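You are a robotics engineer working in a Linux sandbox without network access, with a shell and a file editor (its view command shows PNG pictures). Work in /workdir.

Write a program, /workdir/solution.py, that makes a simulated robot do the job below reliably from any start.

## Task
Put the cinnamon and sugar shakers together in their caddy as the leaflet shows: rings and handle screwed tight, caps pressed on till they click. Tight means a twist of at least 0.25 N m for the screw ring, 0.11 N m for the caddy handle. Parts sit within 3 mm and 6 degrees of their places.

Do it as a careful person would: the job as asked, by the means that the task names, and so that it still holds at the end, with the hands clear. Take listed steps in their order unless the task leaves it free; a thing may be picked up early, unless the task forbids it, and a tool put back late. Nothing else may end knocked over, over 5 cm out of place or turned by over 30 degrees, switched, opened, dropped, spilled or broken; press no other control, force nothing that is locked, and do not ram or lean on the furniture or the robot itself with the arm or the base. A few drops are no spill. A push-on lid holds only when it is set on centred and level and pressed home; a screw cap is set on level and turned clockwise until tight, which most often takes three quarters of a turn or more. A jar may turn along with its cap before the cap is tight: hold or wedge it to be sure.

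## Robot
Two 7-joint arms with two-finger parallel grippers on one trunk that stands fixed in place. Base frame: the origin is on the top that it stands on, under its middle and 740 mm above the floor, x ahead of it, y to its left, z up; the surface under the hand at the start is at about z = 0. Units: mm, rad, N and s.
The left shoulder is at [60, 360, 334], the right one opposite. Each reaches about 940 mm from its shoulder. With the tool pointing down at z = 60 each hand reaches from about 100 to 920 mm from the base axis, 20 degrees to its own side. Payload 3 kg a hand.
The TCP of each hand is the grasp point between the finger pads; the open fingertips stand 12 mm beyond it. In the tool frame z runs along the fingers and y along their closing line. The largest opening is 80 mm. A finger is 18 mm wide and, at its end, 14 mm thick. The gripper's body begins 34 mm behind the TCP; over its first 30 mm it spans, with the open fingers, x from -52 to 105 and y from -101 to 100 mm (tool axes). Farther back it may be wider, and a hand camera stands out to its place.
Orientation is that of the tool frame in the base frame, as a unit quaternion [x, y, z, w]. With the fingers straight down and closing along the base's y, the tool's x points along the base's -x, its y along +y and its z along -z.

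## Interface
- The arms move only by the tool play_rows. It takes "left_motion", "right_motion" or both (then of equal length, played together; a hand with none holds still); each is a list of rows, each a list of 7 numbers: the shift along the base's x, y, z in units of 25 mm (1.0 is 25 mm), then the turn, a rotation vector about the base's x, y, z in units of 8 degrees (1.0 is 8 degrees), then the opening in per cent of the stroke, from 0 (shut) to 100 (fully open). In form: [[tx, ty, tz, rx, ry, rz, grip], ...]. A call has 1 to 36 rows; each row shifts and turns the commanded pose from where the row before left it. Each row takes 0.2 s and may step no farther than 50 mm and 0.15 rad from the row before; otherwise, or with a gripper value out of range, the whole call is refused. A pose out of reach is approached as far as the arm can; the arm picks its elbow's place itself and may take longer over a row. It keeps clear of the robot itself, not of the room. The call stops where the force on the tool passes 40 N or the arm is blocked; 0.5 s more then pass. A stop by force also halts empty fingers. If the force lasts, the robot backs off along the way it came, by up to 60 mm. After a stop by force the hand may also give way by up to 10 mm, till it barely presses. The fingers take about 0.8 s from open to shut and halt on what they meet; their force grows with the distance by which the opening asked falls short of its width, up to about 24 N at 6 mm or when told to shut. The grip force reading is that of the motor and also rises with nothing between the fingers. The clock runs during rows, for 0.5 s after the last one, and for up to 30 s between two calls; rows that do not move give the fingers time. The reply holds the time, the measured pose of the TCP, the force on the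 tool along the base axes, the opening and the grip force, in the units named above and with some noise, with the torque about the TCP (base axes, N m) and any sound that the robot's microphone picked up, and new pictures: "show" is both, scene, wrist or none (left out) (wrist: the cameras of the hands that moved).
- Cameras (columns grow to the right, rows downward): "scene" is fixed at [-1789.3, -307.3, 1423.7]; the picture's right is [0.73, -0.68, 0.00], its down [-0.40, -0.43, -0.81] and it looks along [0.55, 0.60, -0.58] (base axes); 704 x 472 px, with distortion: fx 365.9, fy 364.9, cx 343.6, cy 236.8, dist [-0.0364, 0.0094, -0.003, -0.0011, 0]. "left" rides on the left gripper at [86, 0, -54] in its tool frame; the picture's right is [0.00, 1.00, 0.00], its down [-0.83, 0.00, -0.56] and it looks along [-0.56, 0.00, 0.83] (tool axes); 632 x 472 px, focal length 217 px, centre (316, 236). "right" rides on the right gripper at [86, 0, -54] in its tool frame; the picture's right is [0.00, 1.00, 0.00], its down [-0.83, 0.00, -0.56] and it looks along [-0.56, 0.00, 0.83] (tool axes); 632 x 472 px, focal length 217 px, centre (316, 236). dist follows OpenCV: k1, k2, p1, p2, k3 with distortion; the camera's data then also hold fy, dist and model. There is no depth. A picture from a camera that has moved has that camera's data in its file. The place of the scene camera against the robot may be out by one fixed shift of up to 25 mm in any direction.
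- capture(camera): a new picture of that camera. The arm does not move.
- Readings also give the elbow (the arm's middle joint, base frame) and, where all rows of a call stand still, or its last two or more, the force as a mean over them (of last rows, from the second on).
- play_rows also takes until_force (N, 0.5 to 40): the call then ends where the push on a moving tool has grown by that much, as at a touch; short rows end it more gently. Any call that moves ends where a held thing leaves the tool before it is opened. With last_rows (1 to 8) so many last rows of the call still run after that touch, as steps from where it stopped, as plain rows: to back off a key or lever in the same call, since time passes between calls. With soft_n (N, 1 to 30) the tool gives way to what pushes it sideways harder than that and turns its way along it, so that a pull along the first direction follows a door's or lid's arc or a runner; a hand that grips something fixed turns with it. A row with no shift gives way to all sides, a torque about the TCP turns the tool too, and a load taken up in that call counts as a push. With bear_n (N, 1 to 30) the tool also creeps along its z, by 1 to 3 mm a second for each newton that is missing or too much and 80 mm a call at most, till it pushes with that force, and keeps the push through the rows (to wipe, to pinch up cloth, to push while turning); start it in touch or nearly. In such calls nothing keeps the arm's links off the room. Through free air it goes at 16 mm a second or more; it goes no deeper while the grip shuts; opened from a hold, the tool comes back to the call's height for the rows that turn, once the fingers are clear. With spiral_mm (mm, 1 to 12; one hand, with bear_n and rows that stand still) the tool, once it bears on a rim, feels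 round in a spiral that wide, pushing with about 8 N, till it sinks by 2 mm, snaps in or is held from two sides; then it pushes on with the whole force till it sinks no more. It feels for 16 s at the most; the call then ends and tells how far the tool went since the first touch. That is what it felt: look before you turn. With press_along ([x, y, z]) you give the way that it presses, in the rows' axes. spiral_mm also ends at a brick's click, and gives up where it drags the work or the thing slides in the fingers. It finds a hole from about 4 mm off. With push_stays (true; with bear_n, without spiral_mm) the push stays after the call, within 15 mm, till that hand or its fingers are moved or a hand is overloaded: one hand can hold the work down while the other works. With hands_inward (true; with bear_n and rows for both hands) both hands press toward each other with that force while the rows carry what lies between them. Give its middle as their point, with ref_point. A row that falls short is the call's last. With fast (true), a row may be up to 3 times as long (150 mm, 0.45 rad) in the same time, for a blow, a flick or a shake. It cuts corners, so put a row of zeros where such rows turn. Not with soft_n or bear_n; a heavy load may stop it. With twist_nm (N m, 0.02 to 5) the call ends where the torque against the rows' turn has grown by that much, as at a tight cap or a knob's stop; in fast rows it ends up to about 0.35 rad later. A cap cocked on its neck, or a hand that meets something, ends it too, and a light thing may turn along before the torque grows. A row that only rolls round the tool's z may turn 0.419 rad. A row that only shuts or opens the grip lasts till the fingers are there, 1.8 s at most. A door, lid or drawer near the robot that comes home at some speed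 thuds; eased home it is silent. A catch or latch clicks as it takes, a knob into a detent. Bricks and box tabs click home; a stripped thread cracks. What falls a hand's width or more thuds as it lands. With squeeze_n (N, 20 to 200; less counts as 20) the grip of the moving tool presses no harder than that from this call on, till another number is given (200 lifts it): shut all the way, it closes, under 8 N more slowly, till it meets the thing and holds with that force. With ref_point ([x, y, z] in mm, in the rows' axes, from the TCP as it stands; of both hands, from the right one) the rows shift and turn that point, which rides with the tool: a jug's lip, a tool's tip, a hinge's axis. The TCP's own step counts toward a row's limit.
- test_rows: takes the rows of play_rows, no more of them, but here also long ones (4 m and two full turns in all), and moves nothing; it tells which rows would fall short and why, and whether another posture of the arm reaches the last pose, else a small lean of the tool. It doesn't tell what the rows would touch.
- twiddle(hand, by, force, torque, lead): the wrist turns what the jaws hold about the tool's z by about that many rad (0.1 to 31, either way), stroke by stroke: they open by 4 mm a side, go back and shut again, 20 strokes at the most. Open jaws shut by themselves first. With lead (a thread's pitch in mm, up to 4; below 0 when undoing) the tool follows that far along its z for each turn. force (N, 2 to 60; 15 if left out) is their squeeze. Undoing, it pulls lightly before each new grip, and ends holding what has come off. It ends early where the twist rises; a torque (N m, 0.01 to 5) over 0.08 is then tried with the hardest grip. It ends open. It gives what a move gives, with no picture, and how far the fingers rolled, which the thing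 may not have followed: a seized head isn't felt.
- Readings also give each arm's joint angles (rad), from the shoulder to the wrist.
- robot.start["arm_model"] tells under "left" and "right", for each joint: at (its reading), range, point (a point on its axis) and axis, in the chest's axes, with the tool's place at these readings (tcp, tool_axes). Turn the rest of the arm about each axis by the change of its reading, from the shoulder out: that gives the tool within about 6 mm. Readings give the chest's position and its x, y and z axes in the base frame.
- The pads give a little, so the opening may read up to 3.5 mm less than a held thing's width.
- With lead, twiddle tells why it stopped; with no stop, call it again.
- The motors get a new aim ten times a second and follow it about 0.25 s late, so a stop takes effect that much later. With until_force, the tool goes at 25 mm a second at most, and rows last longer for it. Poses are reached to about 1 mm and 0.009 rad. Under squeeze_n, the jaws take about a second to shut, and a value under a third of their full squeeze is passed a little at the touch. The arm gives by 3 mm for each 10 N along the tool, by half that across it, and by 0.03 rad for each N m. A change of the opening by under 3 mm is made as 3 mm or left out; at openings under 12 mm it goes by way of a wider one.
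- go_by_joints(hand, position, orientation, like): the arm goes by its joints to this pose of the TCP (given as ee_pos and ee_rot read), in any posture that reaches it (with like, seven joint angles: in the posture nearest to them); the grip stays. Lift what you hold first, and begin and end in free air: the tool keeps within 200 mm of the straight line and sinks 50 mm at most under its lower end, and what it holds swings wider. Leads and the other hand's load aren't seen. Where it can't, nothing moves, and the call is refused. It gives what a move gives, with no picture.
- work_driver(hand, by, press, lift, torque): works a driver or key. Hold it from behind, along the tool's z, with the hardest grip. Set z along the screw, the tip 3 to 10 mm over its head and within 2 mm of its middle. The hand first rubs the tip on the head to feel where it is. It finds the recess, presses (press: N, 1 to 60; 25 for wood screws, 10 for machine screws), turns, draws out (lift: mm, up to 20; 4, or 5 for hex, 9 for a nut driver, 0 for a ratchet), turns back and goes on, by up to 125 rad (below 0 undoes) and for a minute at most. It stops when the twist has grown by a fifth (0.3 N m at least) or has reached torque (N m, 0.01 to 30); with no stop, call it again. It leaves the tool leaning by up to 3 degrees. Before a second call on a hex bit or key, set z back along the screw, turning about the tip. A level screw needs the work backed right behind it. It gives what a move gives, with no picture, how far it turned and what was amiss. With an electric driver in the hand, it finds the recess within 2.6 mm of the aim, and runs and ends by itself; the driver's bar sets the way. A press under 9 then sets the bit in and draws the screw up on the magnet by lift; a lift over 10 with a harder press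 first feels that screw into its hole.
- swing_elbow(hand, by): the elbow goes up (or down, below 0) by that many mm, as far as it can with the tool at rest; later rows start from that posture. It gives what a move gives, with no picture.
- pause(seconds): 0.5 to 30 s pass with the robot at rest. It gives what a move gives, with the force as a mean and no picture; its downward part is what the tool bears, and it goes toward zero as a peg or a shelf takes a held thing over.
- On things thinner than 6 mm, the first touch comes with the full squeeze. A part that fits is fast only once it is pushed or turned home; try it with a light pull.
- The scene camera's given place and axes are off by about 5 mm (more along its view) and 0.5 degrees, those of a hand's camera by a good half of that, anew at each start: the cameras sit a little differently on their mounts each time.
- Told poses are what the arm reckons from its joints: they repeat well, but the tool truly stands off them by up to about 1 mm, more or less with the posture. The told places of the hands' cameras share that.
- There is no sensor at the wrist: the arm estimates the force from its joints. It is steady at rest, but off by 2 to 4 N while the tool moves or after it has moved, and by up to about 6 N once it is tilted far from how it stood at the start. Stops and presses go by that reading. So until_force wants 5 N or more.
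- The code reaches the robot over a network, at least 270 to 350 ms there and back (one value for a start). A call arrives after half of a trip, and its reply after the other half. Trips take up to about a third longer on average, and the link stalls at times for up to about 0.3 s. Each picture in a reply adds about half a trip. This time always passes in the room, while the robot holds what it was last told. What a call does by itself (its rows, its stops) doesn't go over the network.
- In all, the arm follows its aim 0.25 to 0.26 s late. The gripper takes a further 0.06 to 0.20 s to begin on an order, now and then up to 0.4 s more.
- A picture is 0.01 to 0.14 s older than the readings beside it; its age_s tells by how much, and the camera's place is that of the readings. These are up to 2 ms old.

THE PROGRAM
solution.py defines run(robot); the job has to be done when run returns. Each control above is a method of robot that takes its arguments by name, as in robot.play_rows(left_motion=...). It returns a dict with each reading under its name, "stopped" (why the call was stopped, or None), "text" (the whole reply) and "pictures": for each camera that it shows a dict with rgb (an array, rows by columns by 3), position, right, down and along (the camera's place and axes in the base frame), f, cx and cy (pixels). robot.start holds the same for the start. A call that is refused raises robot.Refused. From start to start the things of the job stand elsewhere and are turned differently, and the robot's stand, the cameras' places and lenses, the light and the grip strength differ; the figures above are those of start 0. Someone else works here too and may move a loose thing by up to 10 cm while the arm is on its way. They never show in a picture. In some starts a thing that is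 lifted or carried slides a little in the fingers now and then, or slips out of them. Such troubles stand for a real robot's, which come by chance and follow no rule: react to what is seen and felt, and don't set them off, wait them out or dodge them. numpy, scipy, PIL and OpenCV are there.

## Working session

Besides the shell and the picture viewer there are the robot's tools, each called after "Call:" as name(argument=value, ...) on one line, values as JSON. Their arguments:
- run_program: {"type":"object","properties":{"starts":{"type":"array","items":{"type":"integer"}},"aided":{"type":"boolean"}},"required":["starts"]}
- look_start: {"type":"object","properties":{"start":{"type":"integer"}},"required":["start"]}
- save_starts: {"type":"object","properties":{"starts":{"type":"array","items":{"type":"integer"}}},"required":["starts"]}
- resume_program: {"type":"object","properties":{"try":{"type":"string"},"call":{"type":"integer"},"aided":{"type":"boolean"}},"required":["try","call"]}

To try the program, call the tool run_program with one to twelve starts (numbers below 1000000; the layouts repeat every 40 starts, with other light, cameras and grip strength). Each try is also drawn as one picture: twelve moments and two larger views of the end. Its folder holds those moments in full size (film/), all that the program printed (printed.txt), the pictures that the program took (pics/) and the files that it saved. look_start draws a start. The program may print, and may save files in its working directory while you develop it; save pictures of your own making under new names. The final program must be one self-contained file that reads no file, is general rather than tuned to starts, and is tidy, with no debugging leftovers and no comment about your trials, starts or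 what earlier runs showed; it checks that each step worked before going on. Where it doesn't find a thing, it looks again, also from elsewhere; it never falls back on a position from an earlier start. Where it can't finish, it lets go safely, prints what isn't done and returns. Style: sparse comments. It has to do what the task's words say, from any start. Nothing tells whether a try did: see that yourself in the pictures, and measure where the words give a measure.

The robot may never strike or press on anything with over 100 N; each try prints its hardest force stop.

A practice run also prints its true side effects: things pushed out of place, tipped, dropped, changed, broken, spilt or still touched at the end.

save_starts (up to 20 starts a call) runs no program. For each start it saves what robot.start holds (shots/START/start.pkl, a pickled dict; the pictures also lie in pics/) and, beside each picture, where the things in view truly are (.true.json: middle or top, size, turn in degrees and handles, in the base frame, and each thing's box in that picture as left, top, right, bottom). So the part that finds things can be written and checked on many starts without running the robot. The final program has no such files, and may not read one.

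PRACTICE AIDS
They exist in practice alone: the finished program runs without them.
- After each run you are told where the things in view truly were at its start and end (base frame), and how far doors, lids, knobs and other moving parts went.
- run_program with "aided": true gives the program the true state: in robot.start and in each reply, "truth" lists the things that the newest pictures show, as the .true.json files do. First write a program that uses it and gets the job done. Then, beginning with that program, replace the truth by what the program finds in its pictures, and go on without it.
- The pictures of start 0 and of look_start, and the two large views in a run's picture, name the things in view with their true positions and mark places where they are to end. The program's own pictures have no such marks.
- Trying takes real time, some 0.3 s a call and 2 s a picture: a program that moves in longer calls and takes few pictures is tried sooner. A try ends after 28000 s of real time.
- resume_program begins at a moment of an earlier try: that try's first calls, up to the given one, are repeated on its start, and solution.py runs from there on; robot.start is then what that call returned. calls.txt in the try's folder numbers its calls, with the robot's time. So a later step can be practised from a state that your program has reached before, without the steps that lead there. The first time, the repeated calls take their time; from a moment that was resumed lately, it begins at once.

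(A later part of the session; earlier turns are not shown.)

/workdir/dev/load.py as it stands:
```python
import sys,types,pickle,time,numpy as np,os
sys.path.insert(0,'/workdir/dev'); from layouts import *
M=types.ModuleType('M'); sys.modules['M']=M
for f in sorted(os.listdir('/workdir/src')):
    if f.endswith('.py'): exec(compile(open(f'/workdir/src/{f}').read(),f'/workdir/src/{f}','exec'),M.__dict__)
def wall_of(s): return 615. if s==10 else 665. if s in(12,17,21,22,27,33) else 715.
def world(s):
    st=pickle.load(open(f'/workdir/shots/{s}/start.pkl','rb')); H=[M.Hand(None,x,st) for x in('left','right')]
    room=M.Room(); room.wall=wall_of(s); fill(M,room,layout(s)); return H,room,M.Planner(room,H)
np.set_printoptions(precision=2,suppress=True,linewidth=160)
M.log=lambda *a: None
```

```bash
cd /workdir && cat src/e_look.py
```

```text
# ---------------------------------------------------------------- looking about

PARTS = {JAR: ("cinnamon shaker", "sugar shaker"), SIEVE: ("gold sieve", "silver sieve"),
         RING: ("first ring", "second ring"), CAP: ("brown cap", "white cap")}
NAMES = {CADDY: ("caddy",), HOLDER: ("holder",), **PARTS}
SCANS = (((110, 340, 570), (-350, -120)), ((230, 460, 720), (-560, -240, 0)))
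CAMERA = np.array([86., 0., -54.])


class Looker:
    """Keeps the picture of the room up to date."""

    def __init__(self, robot):
        self.robot, self.readings = robot, dict(robot.start)
        self.hands = [Hand(robot, side, self.readings) for side in ("left", "right")]
        self.room = Room()
        self.things = self.room.things
        self.planner = Planner(self.room, self.hands)
        self.lost, self.unsure = [], set()

    def withdraw(self, hand, other=None):
        """Raise the empty hand to where it may go by its joints."""
        if hand.pose[2] < headroom(hand.pose) - 10:
            top = self.planner.ascent(Stance(hand, hand.pose, hand.q), hand.pose, other=other)
            hand.move(raised(hand, hand.pose, 400)[0] if top is None else top)

    def jump(self, hand, pose, q):
        """Go by the joints from one high place to another, if need be from higher still; False if there is no way."""
        for height in (0, 520):
            if hand.pose[2] < height - 10:
                hand.move(raised(hand, hand.pose, height)[0])
            if any(all(hand.by_joints(*leg) for leg in way) for way in self.planner.hops(hand, pose, q)):
                return True
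        return False

    def park(self, hand):
        rest = self.planner.parked[hand]
        if norm(hand.pose[:3] - rest.pose[:3]) > 20:
            self.withdraw(hand)
            self.jump(hand, rest.pose, rest.q)

    def take_stance(self, stance, pose, opening, skip=(), other=None):
        """Bring the empty hand to the pose, from which it can go on to the stance."""
        hand = stance.hand
        top = self.planner.ascent(stance, pose, skip, other)
        if top is None:
            top = self.planner.thorough().ascent(stance, pose, skip, other)
        if top is None:
            return False
        if other is None:
            self.park(self.planner.other(hand))
        self.withdraw(hand)
        q, _ = hand.arm.solve(top[None], stance.guess(top[None]))
        hand.grip = opening
        if not (self.jump(hand, top, q[0]) and hand.can_follow(pose, stance.pose)):
            return False
        hand.travel(pose)
        return True

    def scan(self, lines):
        """Views of the table from high above, along lines at these y for the left and the right hand."""
        views = []
        for hand, ys in zip(self.hands, lines):
            poses = []
            for count, y in enumerate(ys):
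                for x, z, tilt in ((390, 380, 24), (230, 350, 34))[::-1 if count % 2 else 1]:
                    pose = np.array([x, y, z, 0, rad(tilt)])
                    poses.append(moved(pose, -axes(pose) @ CAMERA))
            self.park(self.planner.other(hand))
            self.withdraw(hand)
            top = moved(poses[0], 50 * UP)
            if self.jump(hand, top, hand.arm.solve(top[None])[0][0]):
                for pose in poses:
                    hand.move(pose, step=48)
                    views.append(hand.look())
        return views

    def pirouette(self, hand, middle):
        """Views all round from one place, which show how the camera sits on its mount."""
        side = np.sign(hand.arm.base[1])
        for x, z in ((320, 200), (280, 200), (360, 200), (280, 290)):
            point = np.array([x, side * min(side * middle + 60, 60), z])
            poses = np.array([[*point, hand.arm.bearing(point) + side * turn, 0] for turn in (1.5, 0, -1.5, -3)])
            stance = Stance(hand, poses[0], hand.arm.solve(poses[:1])[0][0])
            if self.planner.is_clear(stance, poses, 80., 10) and self.take_stance(stance, poses[0], 80.):
                return [hand.look() for pose in poses if not hand.move(pose, turn=.145)]
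        return []

    def overlook(self, point, yaws=None):
        """A view from above the point, if a hand can get there."""
        for height in (205, 280):
            stances = [stance for hand in self.hands for stance in self.planner.stances(
                hand, np.r_[point[:2], height], [0], 80., step=rad(30), yaws=yaws)]
            for stance in sorted(stances, key=lambda s: s.cost + abs(s.q[6]))[:3]:
                if self.take_stance(stance, stance.pose, 80.):
                    return [stance.hand.look()]
        return []

    def survey(self):
        """Find and name all the things, and chart what else stands on the table."""
        for hand in self.hands:
            hand.travel(np.r_[hand.pose[:2], max(380, hand.pose[2]), hand.pose[3:]])
        kinds = [kind for kind, names in NAMES.items() for _ in names]
        views = self.scan(SCANS[0])
        found = identify(views, kinds)
        if not found:
            raise Trouble("the parts are not to be seen")
        self.room.wall = find_wall(views) - 15
        log("wall", self.room.wall)
        for foot, yaw in find_leaflets(bare_table(views, with_handle(found))):
            self.room.add_leaflet(foot, yaw)
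        for hand in self.hands[::-1]:
            views += self.pirouette(hand, np.mean([thing.pos[1] for thing in found]))
        calibrate(views, self.hands, with_handle(found))
        found = identify(views, kinds)
        calibrate(views, self.hands, with_handle(found))
        tints = {thing: warmth(views, thing) for thing in found}
        for lines in SCANS[::-1]:
            missing = list((Counter(kinds) - Counter(thing.kind for thing in tints)).elements())
            if missing:
                more = self.scan(lines)
                tints.update({thing: warmth(more, thing) for thing in identify(more, missing, tints)})
                views += more
        for kind, names in NAMES.items():
            alike = sorted((thing for thing in tints if thing.kind is kind), key=tints.get, reverse=True)
            if len(alike) < len(names):
                raise Trouble(f"the {' or the '.join(names)} is not to be seen")
            for thing, name in zip(alike, names):
                thing.name = name
        self.things.update({thing.name: thing for thing in with_handle(tints)})
        self.room.mark_clutter(bare_table(views, self.things.values()))
        self.read_labels(views)

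    def read_labels(self, views):
        """Turn the caddy's x toward the sugar's well."""
        caddy = self.things["caddy"]
        evidence = label_side(views, caddy, self.things.values())
        for yaw in caddy.yaw + rad([90, -90, 55, -55, 125, -125]):
            if abs(evidence) < .7:
                evidence += label_side(self.overlook(caddy.pos - 120 * heading(yaw), yaw + rad([0, -25, 25])),
                                       caddy, self.things.values())
        log("labels", evidence)
        if abs(evidence) < .2:
            raise Trouble("the caddy's labels are not to be seen")
        caddy.yaw += np.pi * (evidence < 0)

    def group(self, thing):
        """The thing and all that rests on it."""
        return [thing] + [other for other in self.things.values() if other.rests_on(thing)]

    def pin(self, view, thing):
        """Put the thing's place right by the view; False if it is not there."""
        for part in self.group(thing)[1:] if thing.kind is CADDY else ():
            place = round((part.pos - thing.pos) @ heading(thing.yaw) / WELL_OFFSET)
            part.pos = thing.pos + place * WELL_OFFSET * heading(thing.yaw) + part.pos * UP
        if not pinpoint(view, self.group(thing), self.things.values(), 15. if thing.kind.block else 9.):
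            return False
        for part in self.planner.tower(thing):
            part.pos = np.r_[thing.pos[:2], part.pos[2]]
        return True

    def follow(self, view, thing, around=None, fallen=False):
        """Search the view for a thing that has gone elsewhere on the table."""
        group = self.group(thing)
        if thing.kind is CADDY and len(group) > 1:
            return pinpoint(view, group, self.things.values(), 110.)
        around = thing.middle if around is None else around
        match = seek(view, thing, self.room, around, thing.kind.rests if fallen else ())
        if match and thing.kind.block:
            mover(group)([*(match.pos - thing.pos)[:2], wrap(2 * (match.yaw - thing.yaw)) / 2])
        elif match:
            thing.pos, thing.yaw, thing.pitch = match.pos, match.yaw, match.pitch
        return match is not None

    def regain(self, view, thing, around=None):
        """Search the view for a thing that has gone elsewhere together with what it rests on."""
        return self.follow(view, thing.base, around) and self.pin(view, thing)

    def review(self, view, but):
        """Follow the other things that the view shows to have been moved."""
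        for thing in self.things.values():
            if thing.on is None and thing is not but and norm(thing.pos - view.position) < 400:
                score, count = likeness(view, thing, self.things.values())
                if count > 55 and score < .3:
                    log("doubt", thing.name, round(score, 2), count)
                    self.follow(view, thing)

    def spot(self, hand, thing):
        """Look at the thing and put its place right; False if it is not where it was."""
        view = hand.look()
        if thing in self.unsure:
            self.unsure.remove(thing)
            self.follow(view, thing, fallen=True)
        there = self.pin(view, thing)
        if not (there or (self.regain(view, thing) if thing.on else self.follow(view, thing, fallen=True))):
            self.lost.append(thing)
        self.review(view, thing.base)
        return there

    def inspect(self, hand, under):
        """Look at the part in hand and at its seat; False if the view shows that the seat is not there."""
        view = hand.look()
        measure_load(view, hand)
        hidden = sum(len(view.trace(thing, self.things.values())[0]) for thing in self.group(under)) < 30
        return hidden or self.pin(view, under) or self.regain(view, under)

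    def search_views(self, point):
        """Views from above the point, from round about, then of the whole table, each with the point it shows best."""
        for shift in (0, *circle(130, 0, 4)):
            yield from ((view, point + shift) for view in self.overlook(point + shift))
        for lines in SCANS:
            yield from ((view, view.position * [1, 1, 0]) for view in self.scan(lines))

    def find_lost(self):
        """Look for what has gone missing: in its seat, if it has one, and on the table."""
        while self.lost:
            thing = self.lost.pop()
            under = thing.on
            for view, around in self.search_views(thing.middle):
                if under and (self.pin(view, thing) or self.regain(view, thing, around)):
                    break
                thing.on = None
                if len(self.group(thing)) == 1 or not under:
                    if self.follow(view, thing, around, fallen=True):
                        self.unsure.add(thing)
                        break
                thing.on = under
            else:
                raise Trouble(f"the {thing.name} is not to be found")
```

```bash
cd /workdir && cat src/b_eye.py
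```

```text
# ---------------------------------------------------------------- seeing

def lookup(field, pixels):
    """The field's values at the pixels, and zero outside it."""
    count = pixels.size // 2
    block = np.zeros((count // 512 + 1, 512, 2), np.float32)
    block.reshape(-1, 2)[:count] = pixels.reshape(-1, 2)
    values = cv2.remap(field, block, None, cv2.INTER_LINEAR, borderMode=cv2.BORDER_CONSTANT)
    return values.reshape(-1, *field.shape[2:])[:count].reshape(pixels.shape[:-1] + field.shape[2:])


def slopes(image):
    return [cv2.Scharr(image, cv2.CV_32F, *order, scale=1 / 32) for order in ((1, 0), (0, 1))]


def edge_field(gx, gy):
    """The cosine and sine of twice each edge's direction, fading where the edge is faint."""
    xx, xy, yy = (gx * gx).sum(2), (gx * gy).sum(2), (gy * gy).sum(2)
    return np.dstack([xx - yy, 2 * xy]) / (xx + yy + FAINT_EDGE ** 2)[..., None]


def doubled(normals):
    return np.stack([normals[..., 0] ** 2 - normals[..., 1] ** 2, 2 * normals[..., 0] * normals[..., 1]], -1)


FAINT_EDGE = .06
SURE = .42


class View:
    """A picture of a hand's camera, with its mount's error taken out."""

    def __init__(self, picture, hand):
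        self.hand = hand
        self.told = np.array(picture["position"], float)
        self.axes = np.array([picture[axis] for axis in ("right", "down", "along")], float)
        self.focus, self.centre = picture["f"], np.array([picture["cx"], picture["cy"]]) - .5
        self.rgb, self.blur = picture["rgb"], 0.
        self.clear = np.zeros(self.rgb.shape[:2], np.uint8)
        self.clear[3:-3, 3:-3] = 1
        palm = np.mgrid[-30:24:2j, -110:110:2j, -34:-33].reshape(3, -1).T
        self.clear[int(self.project(hand.tcp + palm @ hand.tool.T)[:, 1].min()) - 3:] = 0
        for finger in finger_points(hand.opening):
            self.blank(hand.tcp + finger @ hand.tool.T)

    def blank(self, points):
        hull = cv2.convexHull(np.int32(self.project(points).round()))
        cv2.fillConvexPoly(self.clear, hull, 0)
        cv2.polylines(self.clear, [hull], True, 0, 9)

    def without(self, bodies):
        """A copy that leaves out these sets of points and all between them."""
        view = copy(self)
        view.clear = self.clear.copy()
        for points in bodies:
            view.blank(points)
        return view

    @property
    @lru_cache(5)
    def image(self):
        return cv2.GaussianBlur(np.log(np.float32(self.rgb) + 14), (0, 0), .6)

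    @property
    @lru_cache(4)
    def slopes(self):
        return slopes(self.image)

    @property
    @lru_cache(4)
    def field(self):
        field = edge_field(*self.slopes) * self.clear[..., None]
        return cv2.GaussianBlur(field, (0, 0), self.blur) if self.blur else field

    @property
    def position(self):
        return self.told + self.hand.mount[:3] @ self.axes

    def project(self, points):
        local = (points - self.position) @ self.axes.T
        local = local + np.cross(local, self.hand.mount[3:])
        return self.centre + self.focus * local[..., :2] / np.maximum(local[..., 2:], 1.)

    def shows(self, points):
        return lookup(self.clear, self.project(points)) > 0

    def trace(self, thing, others):
        """The thing's edges that show here: points in its own frame, and their normals in the picture."""
        points, tangents = thing.edges(self.position)
        world = thing.pos + points @ thing.frame.T
        keep = self.shows(world)
        for other in {thing, *others}:
            if keep.any():
                keep[keep] = ~other.hides(world[keep], self.position)
        along = self.project(world + tangents @ thing.frame.T)[keep] - self.project(world)[keep]
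        return points[keep], along[:, ::-1] * [1, -1] / np.maximum(norm(along, axis=1, keepdims=True), 1e-6)

    def agreement(self, points, normals):
        """How well the picture's edges run through each of the points, from -1 to 1."""
        return (lookup(self.field, self.project(points)) * doubled(normals)).sum(-1)

    def match(self, points, normals, reach):
        """Where along each normal the nearest good edge lies, and how good it is."""
        offsets = np.arange(-reach - .5, reach + .6, .5)
        pixels = self.project(points)[:, None] + offsets[:, None] * normals[:, None]
        gx, gy = (lookup(slope, pixels) for slope in self.slopes)
        nx, ny = normals.T[..., None, None]
        across, along = norm(gx * nx + gy * ny, axis=-1), norm(gy * nx - gx * ny, axis=-1)
        before, middle, after = across[:, :-2], across[:, 1:-1], across[:, 2:]
        worth = ((across ** 2 - along ** 2) / (across ** 2 + along ** 2 + FAINT_EDGE ** 2))[:, 1:-1]
        worth = np.maximum(worth, 0) * (middle >= before) * (middle > after)
        best = np.arange(len(points)), (worth * np.exp(-(offsets[1:-1] / reach) ** 2)).argmax(1)
        fine = (after - before)[best] / np.maximum((2 * middle - before - after)[best], 1e-6) / 4
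        return (pixels[:, 1:-1][best] * normals).sum(1) + np.clip(fine, -.25, .25), worth[best]


def adjust(views, things, others, place, start, spread, reaches=(2.5, 1.5, 1.5)):
    """Fit the things' edges to the views by the numbers that place() applies; returns them."""
    values = start = np.array(start, float)
    for reach in reaches:
        place(values)
        pairs = []
        for view in views:
            for thing in things:
                points, normals = view.trace(thing, others)
                if len(points) > 5:
                    target, worth = view.match(thing.pos + points @ thing.frame.T, normals, reach)
                    pairs.append((view, thing, points, normals, target, worth))
        if not pairs:
            break

        def misses(trial):
            place(trial)
            return np.concatenate([(view.project(thing.pos + points @ thing.frame.T) * normals).sum(1) - target
                                   for view, thing, points, normals, target, _ in pairs])

        miss, worth = misses(values), np.concatenate([pair[-1] for pair in pairs])
        jacobian = np.stack([(misses(values + step) - miss) / .01 for step in .01 * np.diag(spread)], 1)
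        change = np.zeros(len(values))
        for _ in range(6):
            weight = worth / (1 + ((miss + jacobian @ change) / (.3 * reach)) ** 2) / 3
            change = -np.linalg.solve(jacobian.T * weight @ jacobian + np.eye(len(values)),
                                      jacobian.T * weight @ miss + (values - start) / spread)
        values = values + change * spread
    place(values)
    return values


def likeness(view, thing, others):
    """How well the view bears the thing out, and on how many points."""
    points, normals = view.trace(thing, others)
    if len(points) < 8:
        return 0., 0
    world = thing.pos + points @ thing.frame.T
    target, worth = view.match(world, normals, 1.5)
    return np.mean(worth * np.exp(-((view.project(world) * normals).sum(1) - target) ** 2 / 2)), len(points)


def appraise(views, things, others):
    """The mean likeness in the views that show them, with a doubt against things seen only a little."""
    total, weight = 0., 10.
    for view in views:
        for thing in things:
            score, count = likeness(view, thing, others)
            share = count / (norm(view.position - thing.pos) / 300) ** 2
            total, weight = total + score * share, weight + share
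    return total / weight


def nearest(views, point, count):
    """The closest views that show the point."""
    return sorted((view for view in views if view.shows(point)), key=lambda view: norm(view.position - point))[:count]


def mover(things):
    """A function that shifts things that stand together, and turns them about the first, from where they are now."""
    pivot, origins = things[0].middle, [(thing.pos, thing.yaw) for thing in things]

    def place(values):
        turn = spin(UP, values[2])
        for thing, (pos, yaw) in zip(things, origins):
            thing.pos, thing.yaw = pivot + turn @ (pos - pivot) + [*values[:2], 0], yaw + values[2]

    return place


def locate(views, things, others, radius, turns=(0.,), room=None, step=1.5):
    """Shift things that stand together to where the views show them best, up to the radius away."""
    place = mover(things)
    ticks = np.linspace(-radius, radius, 2 * min(45, round(radius / step)) + 1).round(3)
    shifts = np.stack(np.meshgrid(ticks, ticks, 0), -1).reshape(-1, 3)
    if room:
        shifts = shifts[(room.gap(things[0].middle + shifts, room.things.values()) > 5) | ~shifts.any(1)]
    scores = np.zeros((len(turns), len(shifts)))
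    for score, turn in zip(scores, turns):
        place([0, 0, turn])
        count = 30
        for view, thing in product(views, things):
            points, normals = view.trace(thing, others)
            score += np.concatenate([view.agreement(thing.pos + points @ thing.frame.T + some[:, None], normals).sum(1)
                                     for some in np.array_split(shifts, len(shifts) // 1300 + 1)])
            count += len(points)
        score /= count ** .7
    turn, shift = np.unravel_index(scores.argmax(), scores.shape)
    adjust(views, things, others, place, [*shifts[shift, :2], turns[turn]], np.array([2, 2, .04]))


def pinpoint(view, things, others, radius=9.):
    """Put things that stand together where the view shows them; False if it does not show them near there."""
    place = mover(things)
    log("pinpoint?", things[0].name, things[0].pos)
    turns = rad(np.arange(-24, 25, 3)) if things[0].kind.block or things[0].lying else (0.,)
    locate([view], things, others, radius, turns)
    score = appraise([view], things, others)
    log("pinpoint", things[0].name, round(score, 2), things[0].pos)
    if score < SURE:
        place([0, 0, 0])
    return score >= SURE


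def measure_load(view, hand):
    """Correct by the view how far the part has slid in the jaws."""
    load, part = hand.load, hand.load.part
    foot = load.foot

    def place(values):
        load.foot = foot + values[0] * np.cross((0, 1, 0), load.axis) + values[1] * load.axis
        part.pos = hand.tcp + hand.tool @ load.foot

    def score(values):
        place(values)
        return likeness(view, part, [])[0] - .08 * abs(values[0]) - min(.1, .02 * abs(values[1]))

    trials = np.mgrid[-1:1.1:.5, -part.kind.sag - 9:1.1:.5].reshape(2, -1).T
    values = adjust([view], [part], [], place, max(trials, key=score), np.array([.3, .5]))
    log("load", part.name, round(likeness(view, part, [])[0], 2), values)
    if likeness(view, part, [])[0] < SURE:
        place(np.zeros(2))


def hoop(radius):
    """What the edge field of a circle looks like on the chart."""
    x, y = np.mgrid[-16:17, -16:17] * Room.CELL
    band = np.maximum(0, 1 - np.abs(np.hypot(x, y) - radius) / Room.CELL)
    return np.float32(doubled(heading(np.arctan2(x, y))) * band[..., None] / band.sum())


def votes(views, circles, window=np.s_[:, :]):
    """For each place on the table, how well the views show these circles (radius, z) over it."""
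    total, weight = 0., 1e-3
    for view in views:
        for radius, z in circles:
            points = Room.CHART[window] + z * UP
            pixels = view.project(points)
            clear = np.float32(lookup(view.clear, pixels))
            field = edge_field(*slopes(lookup(view.image, pixels))) * clear[..., None]
            score = sum(cv2.filter2D(field[..., i], -1, hoop(radius)[..., i]) for i in (0, 1))
            steep = np.clip(1.4 - norm((points - view.position)[..., :2], axis=-1) / (view.position[2] - z + 100), 0, 1)
            total = total + cv2.dilate(score, np.ones((3, 3))) * steep
            weight = weight + cv2.blur(clear, (17, 17)) * steep
    return total / (weight + .15 * len(circles))


def best_of(angles, chart_at):
    """For each cell, the highest value that the chart takes at any of the angles, and that angle."""
    best, which = -np.inf, 0.
    for angle in angles:
        chart = chart_at(angle)
        best, which = np.maximum(best, chart), np.where(chart > best, angle, which)
    return best, which


def peaks(chart, count, apart=16):
    """The cells of the chart's highest peaks."""
    chart, cells = chart.copy(), []
    for _ in range(count):
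        row, column = np.unravel_index(chart.argmax(), chart.shape)
        cells.append((row, column))
        cv2.circle(chart, (int(column), int(row)), int(apart / Room.CELL), -1., -1)
    return cells


CIRCLES = {JAR: ((22.6, 82),), SIEVE: ((24, 8), (17.6, 22)), RING: ((27.8, 15), (19.4, 15)), CAP: ((22, 16),),
           HOLDER: ((10, 30), (14, 143)), CADDY: ((WELL_RADIUS, 26),)}


def candidates(views, kind, count, around=None):
    """Things of the kind at the likeliest places on the table, or within a hand's reach of a point."""
    window = np.s_[:, :] if around is None else Room.window(around, 260)
    singles, places = np.float32(votes(views, CIRCLES[kind], window)), Room.CHART[window]
    cells = np.dstack(np.indices(singles.shape)[::-1])

    def pairs(yaw):
        apart = heading(yaw)[1::-1] * WELL_OFFSET / Room.CELL
        return np.minimum(lookup(singles, cells + apart), lookup(singles, cells - apart))

    chart, yaws = best_of(rad(np.arange(0, 180, 3)), pairs) if kind is CADDY else (singles, np.zeros(singles.shape))
    return [Thing("", kind, places[cell].copy(), yaws[cell]) for cell in peaks(chart, count)]


def with_handle(things):
    """The things, and the handle that stands in the holder among them."""
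    return [*things] + [Thing("handle", HANDLE, thing.pos + HANDLE_STOWED * UP, on=thing)
                        for thing in things if thing.kind is HOLDER]


def identify(views, kinds, known=(), around=None):
    """The best matches on the table for a list of kinds, clear of each other and of the known things."""
    options = []
    for kind in dict.fromkeys(kinds):
        for thing in candidates(views, kind, 3 if kind.block else 7, around):
            group, close = with_handle([thing]), nearest(views, thing.pos + 20 * UP, 4)
            turns = {CADDY: rad([0, -3, 3]), HOLDER: rad(np.arange(0, 90, 5))}.get(kind, (0.,))
            locate(close, group, [*known, *group], 4.5, turns)
            options.append((appraise(close, group, [*known, *group]), thing))
    found, wanted = [], list(kinds)
    for score, thing in sorted(options, key=first_item, reverse=True):
        taken = [row for other in (*known, *found) for row in other.prisms()]
        if score > SURE and thing.kind in wanted and prism_gap(thing.pos + thing.outline() * [1, 1, 0], taken).min() > -3:
            log("found", thing.pos, round(score, 2))
            found.append(thing)
            wanted.remove(thing.kind)
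    return found


def seek(view, thing, room, around, rests):
    """The best-supported way in which the thing may stand or lie near a point, or None."""
    known = [other for other in room.things.values() if other.base is not thing]
    view = view.without(room.sheets + [other.pos + other.outline() for other in known])
    options = [] if thing.kind is HANDLE else identify([view], [thing.kind], known, around)
    trials = [match.laid(match.pos, np.pi) for match in options if 180 in thing.kind.rests]
    rough = copy(view)
    rough.blur = 1.2
    for pitch in rests:
        tiles = []
        for x, y, yaw in product((-100, 0, 100), (-100, 0, 100), range(0, 360, 30) if pitch < 180 else [0]):
            tiles.append(Thing(thing.name, thing.kind, around, rad(yaw)).laid(around + [x, y, 0], rad(pitch)))
            turns = rad(np.arange(-12, 13, 4 if thing.kind is HANDLE else 12))
            locate([rough], tiles[-1:], [], 51., turns if pitch < 180 else (0.,), room, step=3.)
        for trial in sorted(tiles, key=lambda trial: -appraise([view], [trial], []))[:3]:
            trials += [trial, copy(trial)]
            mover(trials[-1:])([0, 0, np.pi])
    for trial in trials:
        locate([view], [trial], [], 9., rad(np.arange(-8, 9, 2)) if trial.lying else (0.,))
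    options += trials
    ranked = []
    for option in options:
        score, count = likeness(view, option, [])
        log("seek", option.middle, np.degrees([option.yaw, option.pitch]).round(), round(score, 2), count)
        if score > SURE + .05 and count > 30 and room.gap(option.middle, room.things.values()) > 5:
            ranked.append(((score - SURE) * count, option))
    return max(ranked, key=first_item, default=(0, None))[1]


def colours(views, points, things):
    """The colour, as logarithms, at each of the points in each view that shows nearly all of them."""
    for view in views:
        shown = view.shows(points)
        for thing in things:
            shown &= ~thing.hides(points, view.position)
        if shown.mean() > .8:
            yield view, lookup(view.image, view.project(points))


def warmth(views, thing):
    """How much redder than blue its top is."""
    top = thing.pos + circle(9, thing.outline()[:, 2].max())
    shades = [np.median(colour[:, 0] - colour[:, 2]) for _, colour in colours(nearest(views, thing.pos, 6), top, [])]
    return np.median(shades or [.5])


def bare_table(views, things):
    """For each place on the chart, the share of the views that show bare wood there."""
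    samples = []
    for view in views:
        view = view.without(thing.pos + thing.outline() for thing in things)
        pixels = view.project(Room.CHART)
        red, green, blue = np.moveaxis(lookup(view.image, pixels), -1, 0)
        weight = lookup(view.clear, pixels) * (300 / norm(Room.CHART - view.position, axis=-1)) ** 3
        samples.append((view.hand, np.float16(np.dstack([red - green, green - blue])), np.float16(weight)))
    near = prism_gap(Room.CHART, [row for thing in things for row in thing.prisms()]) < 50
    total, weights = np.full(Room.SHAPE, .01), np.full(Room.SHAPE, .02)
    for hand, tint, weight in samples:
        wood = np.median(np.vstack([t[near & (w > .2)] for h, t, w in samples if h is hand]).astype(float), axis=0)
        total += weight * (norm(tint - wood, axis=-1) < .45 * norm(wood))
        weights += weight
    return total / weights


def find_wall(views):
    """The x at which the table ends in the dark wall."""
    points, falls = np.mgrid[560:900:2., -700:620:12., 0:1].T[0], 0
    for view in views:
        light = np.where(view.shows(points), lookup(view.image, view.project(points)).mean(2), np.nan)
        falls = falls + np.nansum(np.clip(light[:, :-4] - light[:, 4:], -1, 1), axis=0)
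    return points[0, 2 + falls.argmax(), 0]


def find_leaflets(bare):
    """Foot and yaw of each leaflet: a long straight border at the back with wood before it and paper behind."""
    border = np.minimum(np.roll(2 * bare - 1, 2, axis=0), np.roll(1 - 2 * bare, -2, axis=0))
    border = np.pad(np.float32(border), ((0, 0), (100, 0)))
    x, y = np.mgrid[-45:46, -110:111] * Room.CELL

    def lines(yaw):
        line = (np.abs(x * np.cos(yaw) + y * np.sin(yaw)) < 4) & (np.abs(y * np.cos(yaw) - x * np.sin(yaw)) < 210)
        return cv2.filter2D(border, -1, np.float32(line / line.sum()), borderType=cv2.BORDER_CONSTANT)

    best, yaws = best_of(rad(np.arange(-20, 21)), lines)
    best = best * (np.abs(Room.CHART[:, :1, 0] - 470) < 140)
    log("leaflets", [best[cell] for cell in peaks(best, 2, 400)])
    return [(Room.CORNER + Room.CELL * np.array([row, column - 100, 0]), yaws[row, column])
            for row, column in peaks(best, 2, 400) if best[row, column] > .08]


def label_side(views, caddy, things):
    """Positive if the pale sugar label lies toward the caddy's +x, negative if not, small if it is not seen."""
    evidence = 0.
    for side in (1, -1):
        strip = np.mgrid[-8:70:4, -38.5:-38, 10:18:3].reshape(3, -1).T
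        points = caddy.pos + strip * [side, side, 1] @ caddy.frame.T
        for view, colour in colours(views, points, things):
            way = view.position - points.mean(0)
            facing = -side * caddy.frame[:, 1] @ way * 300 / norm(way) ** 2
            paler = np.median(colour[strip[:, 0] > 22, 2]) - np.median(colour[strip[:, 0] < 10, 2])
            if facing > .2:
                log("label", side, round(facing, 2), round(paler, 2))
                evidence += side * facing * np.clip(4 * paler - 1, -1, 1)
    return evidence


def calibrate(views, hands, things):
    """Find how the cameras sit on their mounts, together with the places of the things."""
    def place(values):
        for hand, mount in zip(hands, values[:12].reshape(2, 6)):
            hand.mount = mount
        for thing, (x, y, yaw) in zip(things, values[12:].reshape(-1, 3)):
            thing.pos, thing.yaw = np.array([x, y, thing.pos[2]]), yaw

    start = np.r_[np.zeros(12), np.ravel([[*thing.pos[:2], thing.yaw] for thing in things])]
    spread = np.r_[np.tile([3, 3, 4, .006, .006, .006], 2), np.tile([6, 6, .06], len(things))]
    adjust(views, things, things, place, start, spread, (6, 4, 3, 2, 1.5, 1.5))
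```

```bash
cd /workdir && ls runs | tail -12; cat dev/lg.sh; ls runs/047_start194; cat runs/047_start194/printed.txt | cut -c1-200 | head -30; grep -c OFF runs/04[0-9]_*/log.txt | grep -v ':0'
```

```text
046_start192
046_start193
047_start166
047_start181
047_start182
047_start191
047_start194
047_start195
047_start196
047_start197
047_start198
047_start199
#!/bin/bash
# lg.sh RUN from to : compact log
awk -v a=${2:-0} -v b=${3:-9999} '{n=substr($1,2)+0} n>=a && n<=b' /workdir/runs/$1/log.txt | sed -e 's/stopped in row \([0-9]*\) ([a-z]* hand): the /r\1 /' -e 's/; the commanded.*\[/ [/' -e 's/force on the tool changed by as much as was asked/touch/' -e 's/  */ /g' | cut -c1-${4:-170}
calls.txt
film
film.png
log.pkl
log.txt
pics
printed.txt
room.pkl
solution.py
Trying again: the brown cap has not clicked
Trying again: the brown cap has not clicked
Not finished: the brown cap has not clicked
runs/040_start3/log.txt:22
runs/041_start3/log.txt:3
runs/042_start130/log.txt:6
runs/042_start131/log.txt:2
runs/042_start133/log.txt:9
runs/042_start137/log.txt:1
runs/042_start138/log.txt:13
runs/042_start140/log.txt:10
runs/045_start166/log.txt:3
runs/045_start170/log.txt:9
runs/045_start172/log.txt:1
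runs/045_start174/log.txt:1
runs/045_start175/log.txt:8
runs/045_start176/log.txt:8
runs/045_start177/log.txt:3
runs/045_start183/log.txt:8
runs/046_start184/log.txt:6
runs/046_start185/log.txt:6
runs/046_start186/log.txt:9
runs/046_start187/log.txt:1
runs/046_start188/log.txt:1
runs/046_start189/log.txt:8
runs/046_start190/log.txt:9
runs/046_start191/log.txt:8
runs/046_start192/log.txt:27
runs/046_start193/log.txt:4
runs/047_start166/log.txt:4
runs/047_start182/log.txt:7
runs/047_start191/log.txt:1
runs/047_start194/log.txt:29
runs/047_start196/log.txt:1
runs/047_start197/log.txt:9
runs/047_start198/log.txt:2
runs/047_start199/log.txt:9
```

```bash
cd /workdir && cat dev/logs.py; cat dev/vis.py; grep -n "press\|click\|snap" runs/047_start194/log.txt | cut -c1-200
```

```text
import pickle, time, traceback
PICS=[]; _f=open('log.txt','w'); _calls=[0]; _J=[]
np.set_printoptions(precision=2,suppress=True,linewidth=200)
def log(*a):
    _f.write(f"[{_calls[0]}] "+' '.join(map(str,a))+'\n'); _f.flush()
_print=print
def print(*a): log('PRINT',*a); _print(*a)
class _Spy:
    def __init__(s,r): s.r=r; s.start=r.start; s.Refused=r.Refused
    def __getattr__(s,n):
        def f(**k):
            _calls[0]+=1
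            try: r=getattr(s.r,n)(**k)
            except s.r.Refused as e: _calls[0]-=1; log('REFUSED',n,e); raise
            ex=[l for l in r['text'].splitlines() if l.startswith('heard')]
            if n=='go_by_joints' and 0: log('JOINTS',k['hand'],np.round(k['position']))
            if n=='test_rows' and 'fall short' in r['text']: log('TEST',r['text'][:300])
            if n!='test_rows' and (r.get('stopped') or ex):
                h='left' if 'left_motion' in k or k.get('hand')=='left' else 'right'
                log('  ',n,h,r.get(h+'_ee_pos'),r.get(h+'_wrist_force'),(r.get('stopped') or '')[:110],ex)
            if k.get('spiral_mm'): log('SPIRAL',[l for l in r['text'].splitlines() if not l.startswith(("left_","right_","chest","head","time"))])
            if n=='capture':
                h=k['camera']; hd=next(x for x in _J[0].hands if x.side==h)
                fr=[f.name for f in traceback.extract_stack()]; nm=next(('survey' if n in('scan','pirouette') and 'survey' in fr else n for n in fr[::-1] if n in('scan','pirouette','overlook','spot','inspect')),'')
                pc=r['pictures'][h]
                PICS.append(dict(name=nm,call=_calls[0],hand=h,pic=dict(pc,rgb=None,jpg=cv2.imencode('.jpg',pc['rgb'],[1,97,cv2.IMWRITE_JPEG_SAMPLING_FACTOR,cv2.IMWRITE_JPEG_SAMPLING_FACTOR_444])[1]),pose=(hd.tcp,hd.tool),opening=hd.opening,q=hd.q,truth=r.get('truth'),
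                    load=hd.load and (hd.load.part.name,hd.load.foot.copy(),hd.load.axis.copy()),things={t.name:(t.pos.copy(),t.yaw,t.on and t.on.name,t.pitch) for t in _J[0].things.values()}))
            return r
        return f
def _trace(cls,name):
    g=getattr(cls,name)
    def f(self,*a,**k):
        d=lambda x: x.name if isinstance(x,Thing) else f'{x.hand.side}:{x.pose[:3].round()} y{np.degrees(x.pose[3]):.0f} t{np.degrees(x.pose[4]):.0f}' if isinstance(x,Stance) else str(x) if isinstance(x,np.ndarray) and x.size==3 else ''
        log(name.upper(),*[d(x) for x in a],*[d(x) for x in k.values()]); return g(self,*a,**k)
    setattr(cls,name,f)
for _n in('drag_out','put_back','overlook','follow','bring','clear_for','slip_over_stud','grasp','deliver','run_down','tighten','press','screw_handle','take_stance','recover'): _trace(Job,_n)
_K={'shaker caddy':CADDY,'handle holder':HOLDER,'caddy handle':HANDLE}
_seen=set()
def _compare(job,truth,force=None):
    for t in truth or []:
        k=_K.get(t['name']) or {'shaker':JAR,'sieve':SIEVE,'ring':RING,'cap':CAP}.get(t['name'].split()[-1])
        if not k: continue
        f=np.array([*t['centre'][:2],t['foot_top_z'][0]],float)
        c=[x for x in job.things.values() if x.kind is k and (k in(RING,CADDY,HOLDER,HANDLE) or x.name==t['name'])]
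        if not c: continue
        x=min(c,key=lambda x:norm(x.pos-f)); e=x.pos-f; dy=np.degrees(wrap(x.yaw-rad(t['yaw']))) if k is CADDY else 0
        bad=norm(e[:2])>3.5 or abs(e[2])>2.5 or t['tilt']>3 or abs(dy)>3
        key=(x.name,tuple(f),tuple(x.pos.round()))
        if x is force or (bad and key not in _seen): _seen.add(key); log('OFF' if bad else 'true',x.name,f,'err',e.round(1),'tilt',t['tilt'],'dyaw',round(dy))
def _after(name):
    g=getattr(Looker,name)
    def f(self,*a):
        r=g(self,*a)
        if name=='survey':
            for p in PICS: _compare(self,p['truth'])
            log('mounts',[h.mount*[1,1,1,57,57,57] for h in self.hands],'leaflets',np.array(self.room.leaflets)[:,:3].round(2).tolist())
        else:
            PICS[-1]['name']+=' '+(a[0].load.part.name if name=='inspect' else a[1].name); _compare(self,PICS[-1]['truth'],a[0].load.part if name=='inspect' else a[1])
        return r
    setattr(Looker,name,f)
for _n in('survey','spot','inspect'): _after(_n)
_init=Job.__init__
def _i(self,r): _J.append(self); _init(self,r)
Job.__init__=_i
_run=run
def run(robot):
    t=time.process_time()
    try: _run(_Spy(robot))
    except Exception: log(traceback.format_exc()); _print(traceback.format_exc()[-700:])
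    finally:
        J=_J[0]; pickle.dump(dict(wall=J.room.wall,leaflets=J.room.leaflets,sheets=J.room.sheets,clutter=np.float32(J.room.clutter),mounts=[h.mount for h in J.hands]),open('room.pkl','wb'))
        pickle.dump(PICS,open('log.pkl','wb')); log('cpu',time.process_time()-t,'MB',__import__('resource').getrusage(0).ru_maxrss//1024)
from load import *
import cv2,glob
from types import SimpleNamespace as NS
KIND={'shaker caddy':M.CADDY,'handle holder':M.HOLDER,'caddy handle':M.HANDLE}
def kind_of(n): return KIND.get(n) or ({'shaker':M.JAR,'sieve':M.SIEVE,'ring':M.RING,'cap':M.CAP}.get(n.split()[-1]))
def true_things(truth):
    out=[]
    for t in truth:
        k=kind_of(t['name'])
        if k: out.append(M.Thing(t['name'],k,np.array([*t['centre'][:2],t['foot_top_z'][0]],float),np.radians(t['yaw']))); out[-1].tilt=t['tilt']
    return out
class Run:
    def __init__(s,name):
        s.name=name; s.P=pickle.load(open(f'/workdir/runs/{name}/log.pkl','rb')); s.hands={h:NS(side=h,mount=np.zeros(6)) for h in('left','right')}
        for p in s.P:
            if p['pic'].get('jpg') is not None: p['pic']['rgb']=cv2.imdecode(p['pic']['jpg'],1)
        s.ns=next((i for i,p in enumerate(s.P) if not(p['name'][:1].isdigit() or p['name'][:3] in('cal','sur'))),len(s.P))
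        T={}
        for p in s.P[:s.ns]:
            for t in p['truth'] or []: T.setdefault((t['name'],tuple(t['centre'])),t)
        s.truth=list(T.values())
    def view(s,i):
        p=s.P[i]; h=s.hands[p['hand']]; h.tcp,h.tool=p['pose'][:2]; h.opening=p['opening']
        v=M.View(p['pic'],h); v.rgb=p['pic']['rgb']; v.tcp,v.tool=h.tcp,h.tool; return v
    def survey(s): return [s.view(i) for i in range(s.ns)]
def draw(v,things,others=None,crop=(0,632,0,472),sc=1):
    x0,x1,y0,y1=crop
    im=np.ascontiguousarray(v.rgb[:,:,::-1]).copy(); im[v.clear==0,0]=200
    im=cv2.resize(im[y0:y1,x0:x1],None,fx=sc,fy=sc,interpolation=cv2.INTER_CUBIC)
    for t in things:
        p,n=v.trace(t,things if others is None else others)
        if len(p):
          for u in v.project(t.pos+p@t.frame.T): cv2.circle(im,tuple(np.int32((u-[x0,y0]+.5)*sc)),0 if sc<2 else 1,(0,255,0),-1)
    return im
def show(ims,cols):
    ims=list(ims)
    while len(ims)%cols: ims.append(ims[0]*0)
    cv2.imwrite('/workdir/pics/b.png',np.vstack([np.hstack(ims[i:i+cols]) for i in range(0,len(ims),cols)]))
def true_cal(R,views=None):
    V=views or R.survey(); T=true_things(R.truth); H=list(R.hands.values())
    def place(x): H[0].mount=x[:6]; H[1].mount=x[6:]
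    return M.adjust(V,T,T,place,np.zeros(12),np.tile([3,3,4,.006,.006,.006],2),(6,4,3,2,1.5,1.5))
RUNS=['023_start0','023_start1','025_start2','027_start3','027_start17','027_start5','027_start6']
228:[337] press [343.8   0.4 122.2] [-0.4  2.6 14.9] [False, False]
229:[338] press [344.2  -0.5 122.1] [-2.2  4.8 22.8] [False, False]
230:[339] press [344.3  -0.8 121.9] [-2.3  5.4 29.5] [False, False]
231:[340] press [344.9  -1.2 122. ] [-2.5  5.7 31.6] [False, False]
237:[343] PRINT Trying again: the brown cap has not clicked
245:[354] press [343.5  -1.  122.3] [-1.6  3.1 14.5] [False, False]
246:[355] press [343.9  -1.3 122.2] [-2.9  2.6 21.4] [False, False]
247:[356] press [344.1  -1.8 122. ] [-1.2  3.3 25.9] [False, False]
248:[357] press [344.5  -2.2 122. ] [-1.3  4.  28.9] [False, False]
253:[360] PRINT Trying again: the brown cap has not clicked
261:[371] press [344.4  -1.  122.3] [-0.8  2.3 15.4] [False, False]
262:[372] press [344.8  -1.4 122.2] [-3.2  3.9 22.6] [False, False]
263:[373] press [344.8  -1.7 122.1] [-1.6  4.7 26.7] [False, False]
264:[374] press [345.2  -2.  122.1] [-2.1  6.  31.7] [False, False]
270:[377] PRINT Not finished: the brown cap has not clicked
```

```bash
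cd /workdir && cat src/c_hand.py; sed -n 1,150p src/a_base.py
```

```text
# ---------------------------------------------------------------- moving a hand

class Hand:
    """One arm and its gripper. Rows are relative, so the commanded pose is kept track of here."""

    def __init__(self, robot, side, readings):
        self.robot, self.side, self.readings = robot, side, readings
        self.arm = Arm(readings, side)
        self.mount = np.zeros(6)
        self.grip = 80.
        self.load = None
        self.heard_click = False
        self.barred = []
        self.take_bearings()

    def read(self, what):
        return np.array(self.readings[f"{self.side}_{what}"], float)

    @property
    def q(self):
        return self.read("joint angles")

    @property
    def tcp(self):
        return self.read("ee_pos")

    @property
    def opening(self):
        return float(self.read("opening"))

    @property
    def tool(self):
        return Rotation.from_quat(self.read("ee_rot")).as_matrix()

    def take_bearings(self):
        """Take the pose from the readings; the wrist's joint tells how far round the yaw has gone."""
        self.pose = np.r_[self.tcp, self.arm.bearing(self.tcp) - self.arm.sense * self.q[6], 0]
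        self.settle(1)

    def settle(self, share):
        """Draw the commanded pose toward the measured one."""
        if share == 1:
            self.aim = self.tool
        else:
            off = Rotation.from_matrix(self.tool @ self.aim.T).as_rotvec()
            self.aim = Rotation.from_rotvec(share * off).as_matrix() @ self.aim
        across = self.aim[:, 1]
        yaw = self.pose[3] + wrap(np.arctan2(-across[0], across[1]) - self.pose[3])
        tilt = np.arctan2(-self.aim[:, 2] @ heading(yaw), -self.aim[2, 2])
        self.pose = np.r_[self.pose[:3] + share * (self.tcp - self.pose[:3]), yaw, tilt]

    def rows(self, poses):
        shifts = np.diff(np.vstack([self.pose[:3], poses[:, :3]]), axis=0)
        tools = np.concatenate([self.aim[None], axes(poses)])
        turns = Rotation.from_matrix(tools[1:] @ tools[:-1].swapaxes(1, 2)).as_rotvec()
        return np.c_[shifts / 25, turns / rad(8), np.full(len(poses), self.grip / .8)].tolist()

    def play(self, rows, **options):
        try:
            reply = self.robot.play_rows(**{f"{self.side}_motion": rows}, **options)
        except self.robot.Refused as refusal:
            raise Trouble(refusal) from None
        self.readings.update(reply)
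        self.heard_click |= any(line.startswith("heard") and ("snap" in line or "click" in line)
                                for line in reply["text"].splitlines())
        return reply

    def still(self, count, **options):
        return self.play([[0] * 6 + [self.grip / .8]] * count, **options)

    def move(self, *goals, step=40., turn=.12, free=True, **options):
        """Go through the goals; returns why the robot stopped short, or None."""
        poses = spaced([self.pose, *goals], step, turn)
        for part in np.array_split(poses, -(-len(poses) // 36)):
            stopped = self.play(self.rows(part), **options)["stopped"]
            if stopped:
                self.pose = part[norm((part - np.r_[self.tcp, 0, 0])[:, :3], axis=1).argmin()].copy()
                self.settle(1)
                if "outside" in stopped and not free:
                    raise Trouble(stopped)
                return stopped
            self.pose, self.aim = part[-1].copy(), axes(part[-1])
            if free:
                self.settle(.3 if norm(self.tcp - self.pose[:3]) < 2.5 else 1)
        return None

    def travel(self, *goals, **options):
        """A move through free air, which must arrive."""
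        stopped = self.move(*goals, **options)
        if stopped or norm(self.tcp - goals[-1][:3]) > 15:
            raise Trouble(f"the {self.side} hand did not arrive: {stopped or 'out of reach'}")

    def can_follow(self, *goals):
        poses = spaced([self.pose, *goals], 150., .8)
        reply = self.robot.test_rows(**{f"{self.side}_motion": self.rows(poses)})
        return "fall short" not in reply["text"]

    def by_joints(self, pose, q):
        """False if the hand does not get there; a goal short of which it was once stopped is not tried again."""
        if any(norm(pose[:3] - goal) < 50 for goal in self.barred):
            return False
        try:
            reply = self.robot.go_by_joints(hand=self.side, position=pose[:3].tolist(), like=q.tolist(),
                                            orientation=Rotation.from_matrix(axes(pose)).as_quat().tolist())
        except self.robot.Refused:
            return False
        self.readings.update(reply)
        self.pose = pose.copy()
        self.settle(1)
        if reply["stopped"]:
            self.barred.append(pose[:3])
            self.rise_and_level()
        return not reply["stopped"]

    def rise_and_level(self):
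        """Bring the jaws' line back to level after a stop that left it aslant."""
        roll = Rotation.from_matrix(axes(self.pose) @ self.aim.T).as_rotvec()
        self.play([[0, 0, .2, *roll / 16 / rad(8), self.grip / .8]] * 16)
        self.take_bearings()

    def jaws(self, opening):
        self.grip = float(np.clip(opening, 0, 80))
        self.still(1)
        return self.opening

    def twiddle(self, **options):
        reply = self.robot.twiddle(hand=self.side, **options)
        self.readings.update(reply)
        self.take_bearings()
        log("twiddle", self.tcp, self.q, self.opening, [l for l in reply["text"].splitlines() if not l.startswith(("left_", "right_", "chest", "head", "time"))])
        return reply["stopped"]

    def look(self):
        reply = self.robot.capture(camera=self.side)
        self.readings.update(reply)
        return View(reply["pictures"][self.side], self)
"""Assemble the cinnamon and sugar shakers in their caddy, using two arms and their wrist cameras.

Lengths are in mm and angles in rad. A pose is [x, y, z, yaw, tilt]: the jaws always close along
a level line, and a positive tilt swings the fingers from straight down toward the camera's side.
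"""
from collections import Counter
from contextlib import suppress
from copy import copy
from dataclasses import dataclass, replace
from functools import lru_cache
from itertools import chain, islice, product
from operator import itemgetter

import cv2
import numpy as np
from scipy.spatial.transform import Rotation

rad = np.radians
norm = np.linalg.norm
first_item = itemgetter(0)
UP = np.array([0., 0., 1.])


class Trouble(Exception):
    """A step did not work out."""


def spin(axis, angle):
    return Rotation.from_rotvec(np.multiply.outer(angle, axis)).as_matrix()


def axes(pose):
    return spin(UP, pose[..., 3]) @ spin((0., 1., 0.), pose[..., 4]) @ np.diag([-1., 1., -1.])


def moved(pose, shift=(0, 0, 0), yaw=0.):
    out = np.array(pose, float)
    out[..., :3] += shift
    out[..., 3] += yaw
    return out


def spaced(goals, step, turn):
    """Poses at most a step and a turn apart that lead from the first goal through the others."""
    poses = []
    for start, goal in zip(goals, goals[1:]):
        count = max(1, np.ceil(norm(goal[:3] - start[:3]) / step), np.ceil(norm(goal[3:] - start[3:]) / turn))
        poses += list(np.linspace(start, goal, int(count) + 1)[1:])
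    return np.array(poses)


def heading(angle):
    return np.stack([np.cos(angle), np.sin(angle), np.zeros_like(angle)], -1)


def wrap(angle):
    return (angle + np.pi) % (2 * np.pi) - np.pi


def circle(radius, z, count=16):
    return radius * heading(np.arange(count) * 2 * np.pi / count) + z * UP


# ---------------------------------------------------------------- the things

@dataclass(frozen=True)
class Kind:
    stack: tuple = ()   # solid discs (radius, from z, to z) above its foot
    block: tuple = ()   # half length, half width and height, if it is a block
    rims: tuple = ()    # sharp circles (radius, z, x)
    bands: tuple = ()   # finer circles, which tell its ends apart when it lies on its side
    rests: tuple = ()   # pitches in degrees at which it may lie after a fall
    grip: float = 0     # height at which it is held
    width: float = 0    # opening of the jaws on it
    opening: float = 0  # opening of the jaws round it
    sag: float = 4      # how far it may slide down in the jaws and still be held firmly
    seat: float = 0     # height of its foot once it is set in its place
    entry: float = 0    # how far above that it can catch

    @property
    def height(self):
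        return (self.block or self.stack[-1])[2]


WELL_OFFSET, WELL_RADIUS, STUD_TOP = 45., 26.5, 38.
RING_HOME, RING_PITCH = 78.5, 3.
RIGHTING = rad(82)
HANDLE_STOWED, HANDLE_HOME, HANDLE_PITCH = 5., 25.5, 1.25
KNOB_HEIGHT, KNOB_WIDTH = 131., 28.
JAR = Kind(((25, 0, 70), (24, 70, 82)), rims=((24, 82, 0), (21.2, 82, 0), (25, 0, 0)),
           bands=((25, 20, 0), (25, 24, 0), (25, 61, 0), (25, 66, 0)),
           rests=(90, 180), grip=60, width=50, opening=67, sag=22, seat=8, entry=18)
SIEVE = Kind(((21, 0, 6), (24, 6, 8), (18.3, 8, 21.5), (16.6, 21.5, 23)),
             rims=((24, 8, 0), (18.3, 21.5, 0), (16.6, 23.2, 0), (18.4, 8, 0), (20.8, 0, 0), (23.9, 6, 0)),
             rests=(113, 180), grip=21, width=36, opening=56, seat=84, entry=6)
RING = Kind(((27.8, 0, 15),), rims=((27.8, 15, 0), (19.4, 14.7, 0), (27.6, 0, 0), (24.6, 0, 0)),
            rests=(90, 180), grip=14.5, width=56, opening=73, seat=83, entry=24)
CAP = Kind(((22, 0, 16),), rims=((21.9, 15.7, 0), (22, 0, 0), (19, 0, 0)), bands=((22, 12.5, 0),),
           rests=(90, 180), grip=14.5, width=44, opening=61, seat=96, entry=11)
HANDLE = Kind(((6, 0, 18), (4.6, 18, 123), (13.8, 123, 140.3), (9, 140.3, 143)),
              rims=((13.7, 140.3, 0), (13.6, 123, 0)),
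              rests=(76, 86.5, 100), grip=112, width=9.5, opening=45, seat=30, entry=8)
HOLDER = Kind(block=(25, 25, 30), rims=((10, 30, 0),))
CADDY = Kind(block=(82, 38, 26), rims=((WELL_RADIUS, 26, -WELL_OFFSET), (WELL_RADIUS, 26, WELL_OFFSET)),
             grip=24, width=37, opening=54)


@lru_cache
def sharp_edges(kind, lying):
    """Points on the rims and corners, and the tangents there."""
    points, tangents = [np.empty((0, 3))], [np.empty((0, 3))]
    for radius, z, x in kind.rims + kind.bands * lying:
        points.append(circle(radius, z, 48) + [x, 0, 0])
        tangents.append(np.roll(circle(1, 0, 48), -12, axis=0))
    if kind.block:
        corners = np.array([[-1, -1, 1], [1, -1, 1], [1, 1, 1], [-1, 1, 1]]) * kind.block
        for corner, following in zip(corners, np.roll(corners, 1, axis=0)):
            for end in (following, corner * [1, 1, 0]):
                length = norm(end - corner)
                points.append(np.linspace(corner, end, int(length / 4))[1:-1])
                tangents.append(0 * points[-1] + (end - corner) / length)
    return np.vstack(points), np.vstack(tangents)


@dataclass(eq=False)
class Thing:
    """Its pos is the middle of its foot; its pitch leans its axis from upright toward its yaw."""
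    name: str
    kind: Kind
    pos: np.ndarray
    yaw: float = 0.
    pitch: float = 0.
    on: "Thing" = None

    @property
    def frame(self):
        cos, sin, up, out = np.cos(self.yaw), np.sin(self.yaw), np.cos(self.pitch), np.sin(self.pitch)
        return np.array([[cos * up, -sin, cos * out], [sin * up, cos, sin * out], [-out, 0, up]])

    @property
    def axis(self):
        return self.frame[:, 2]

    @property
    def middle(self):
        return self.pos + self.axis * self.kind.height / 2

    @property
    def base(self):
        return self if self.on is None else self.on.base
```

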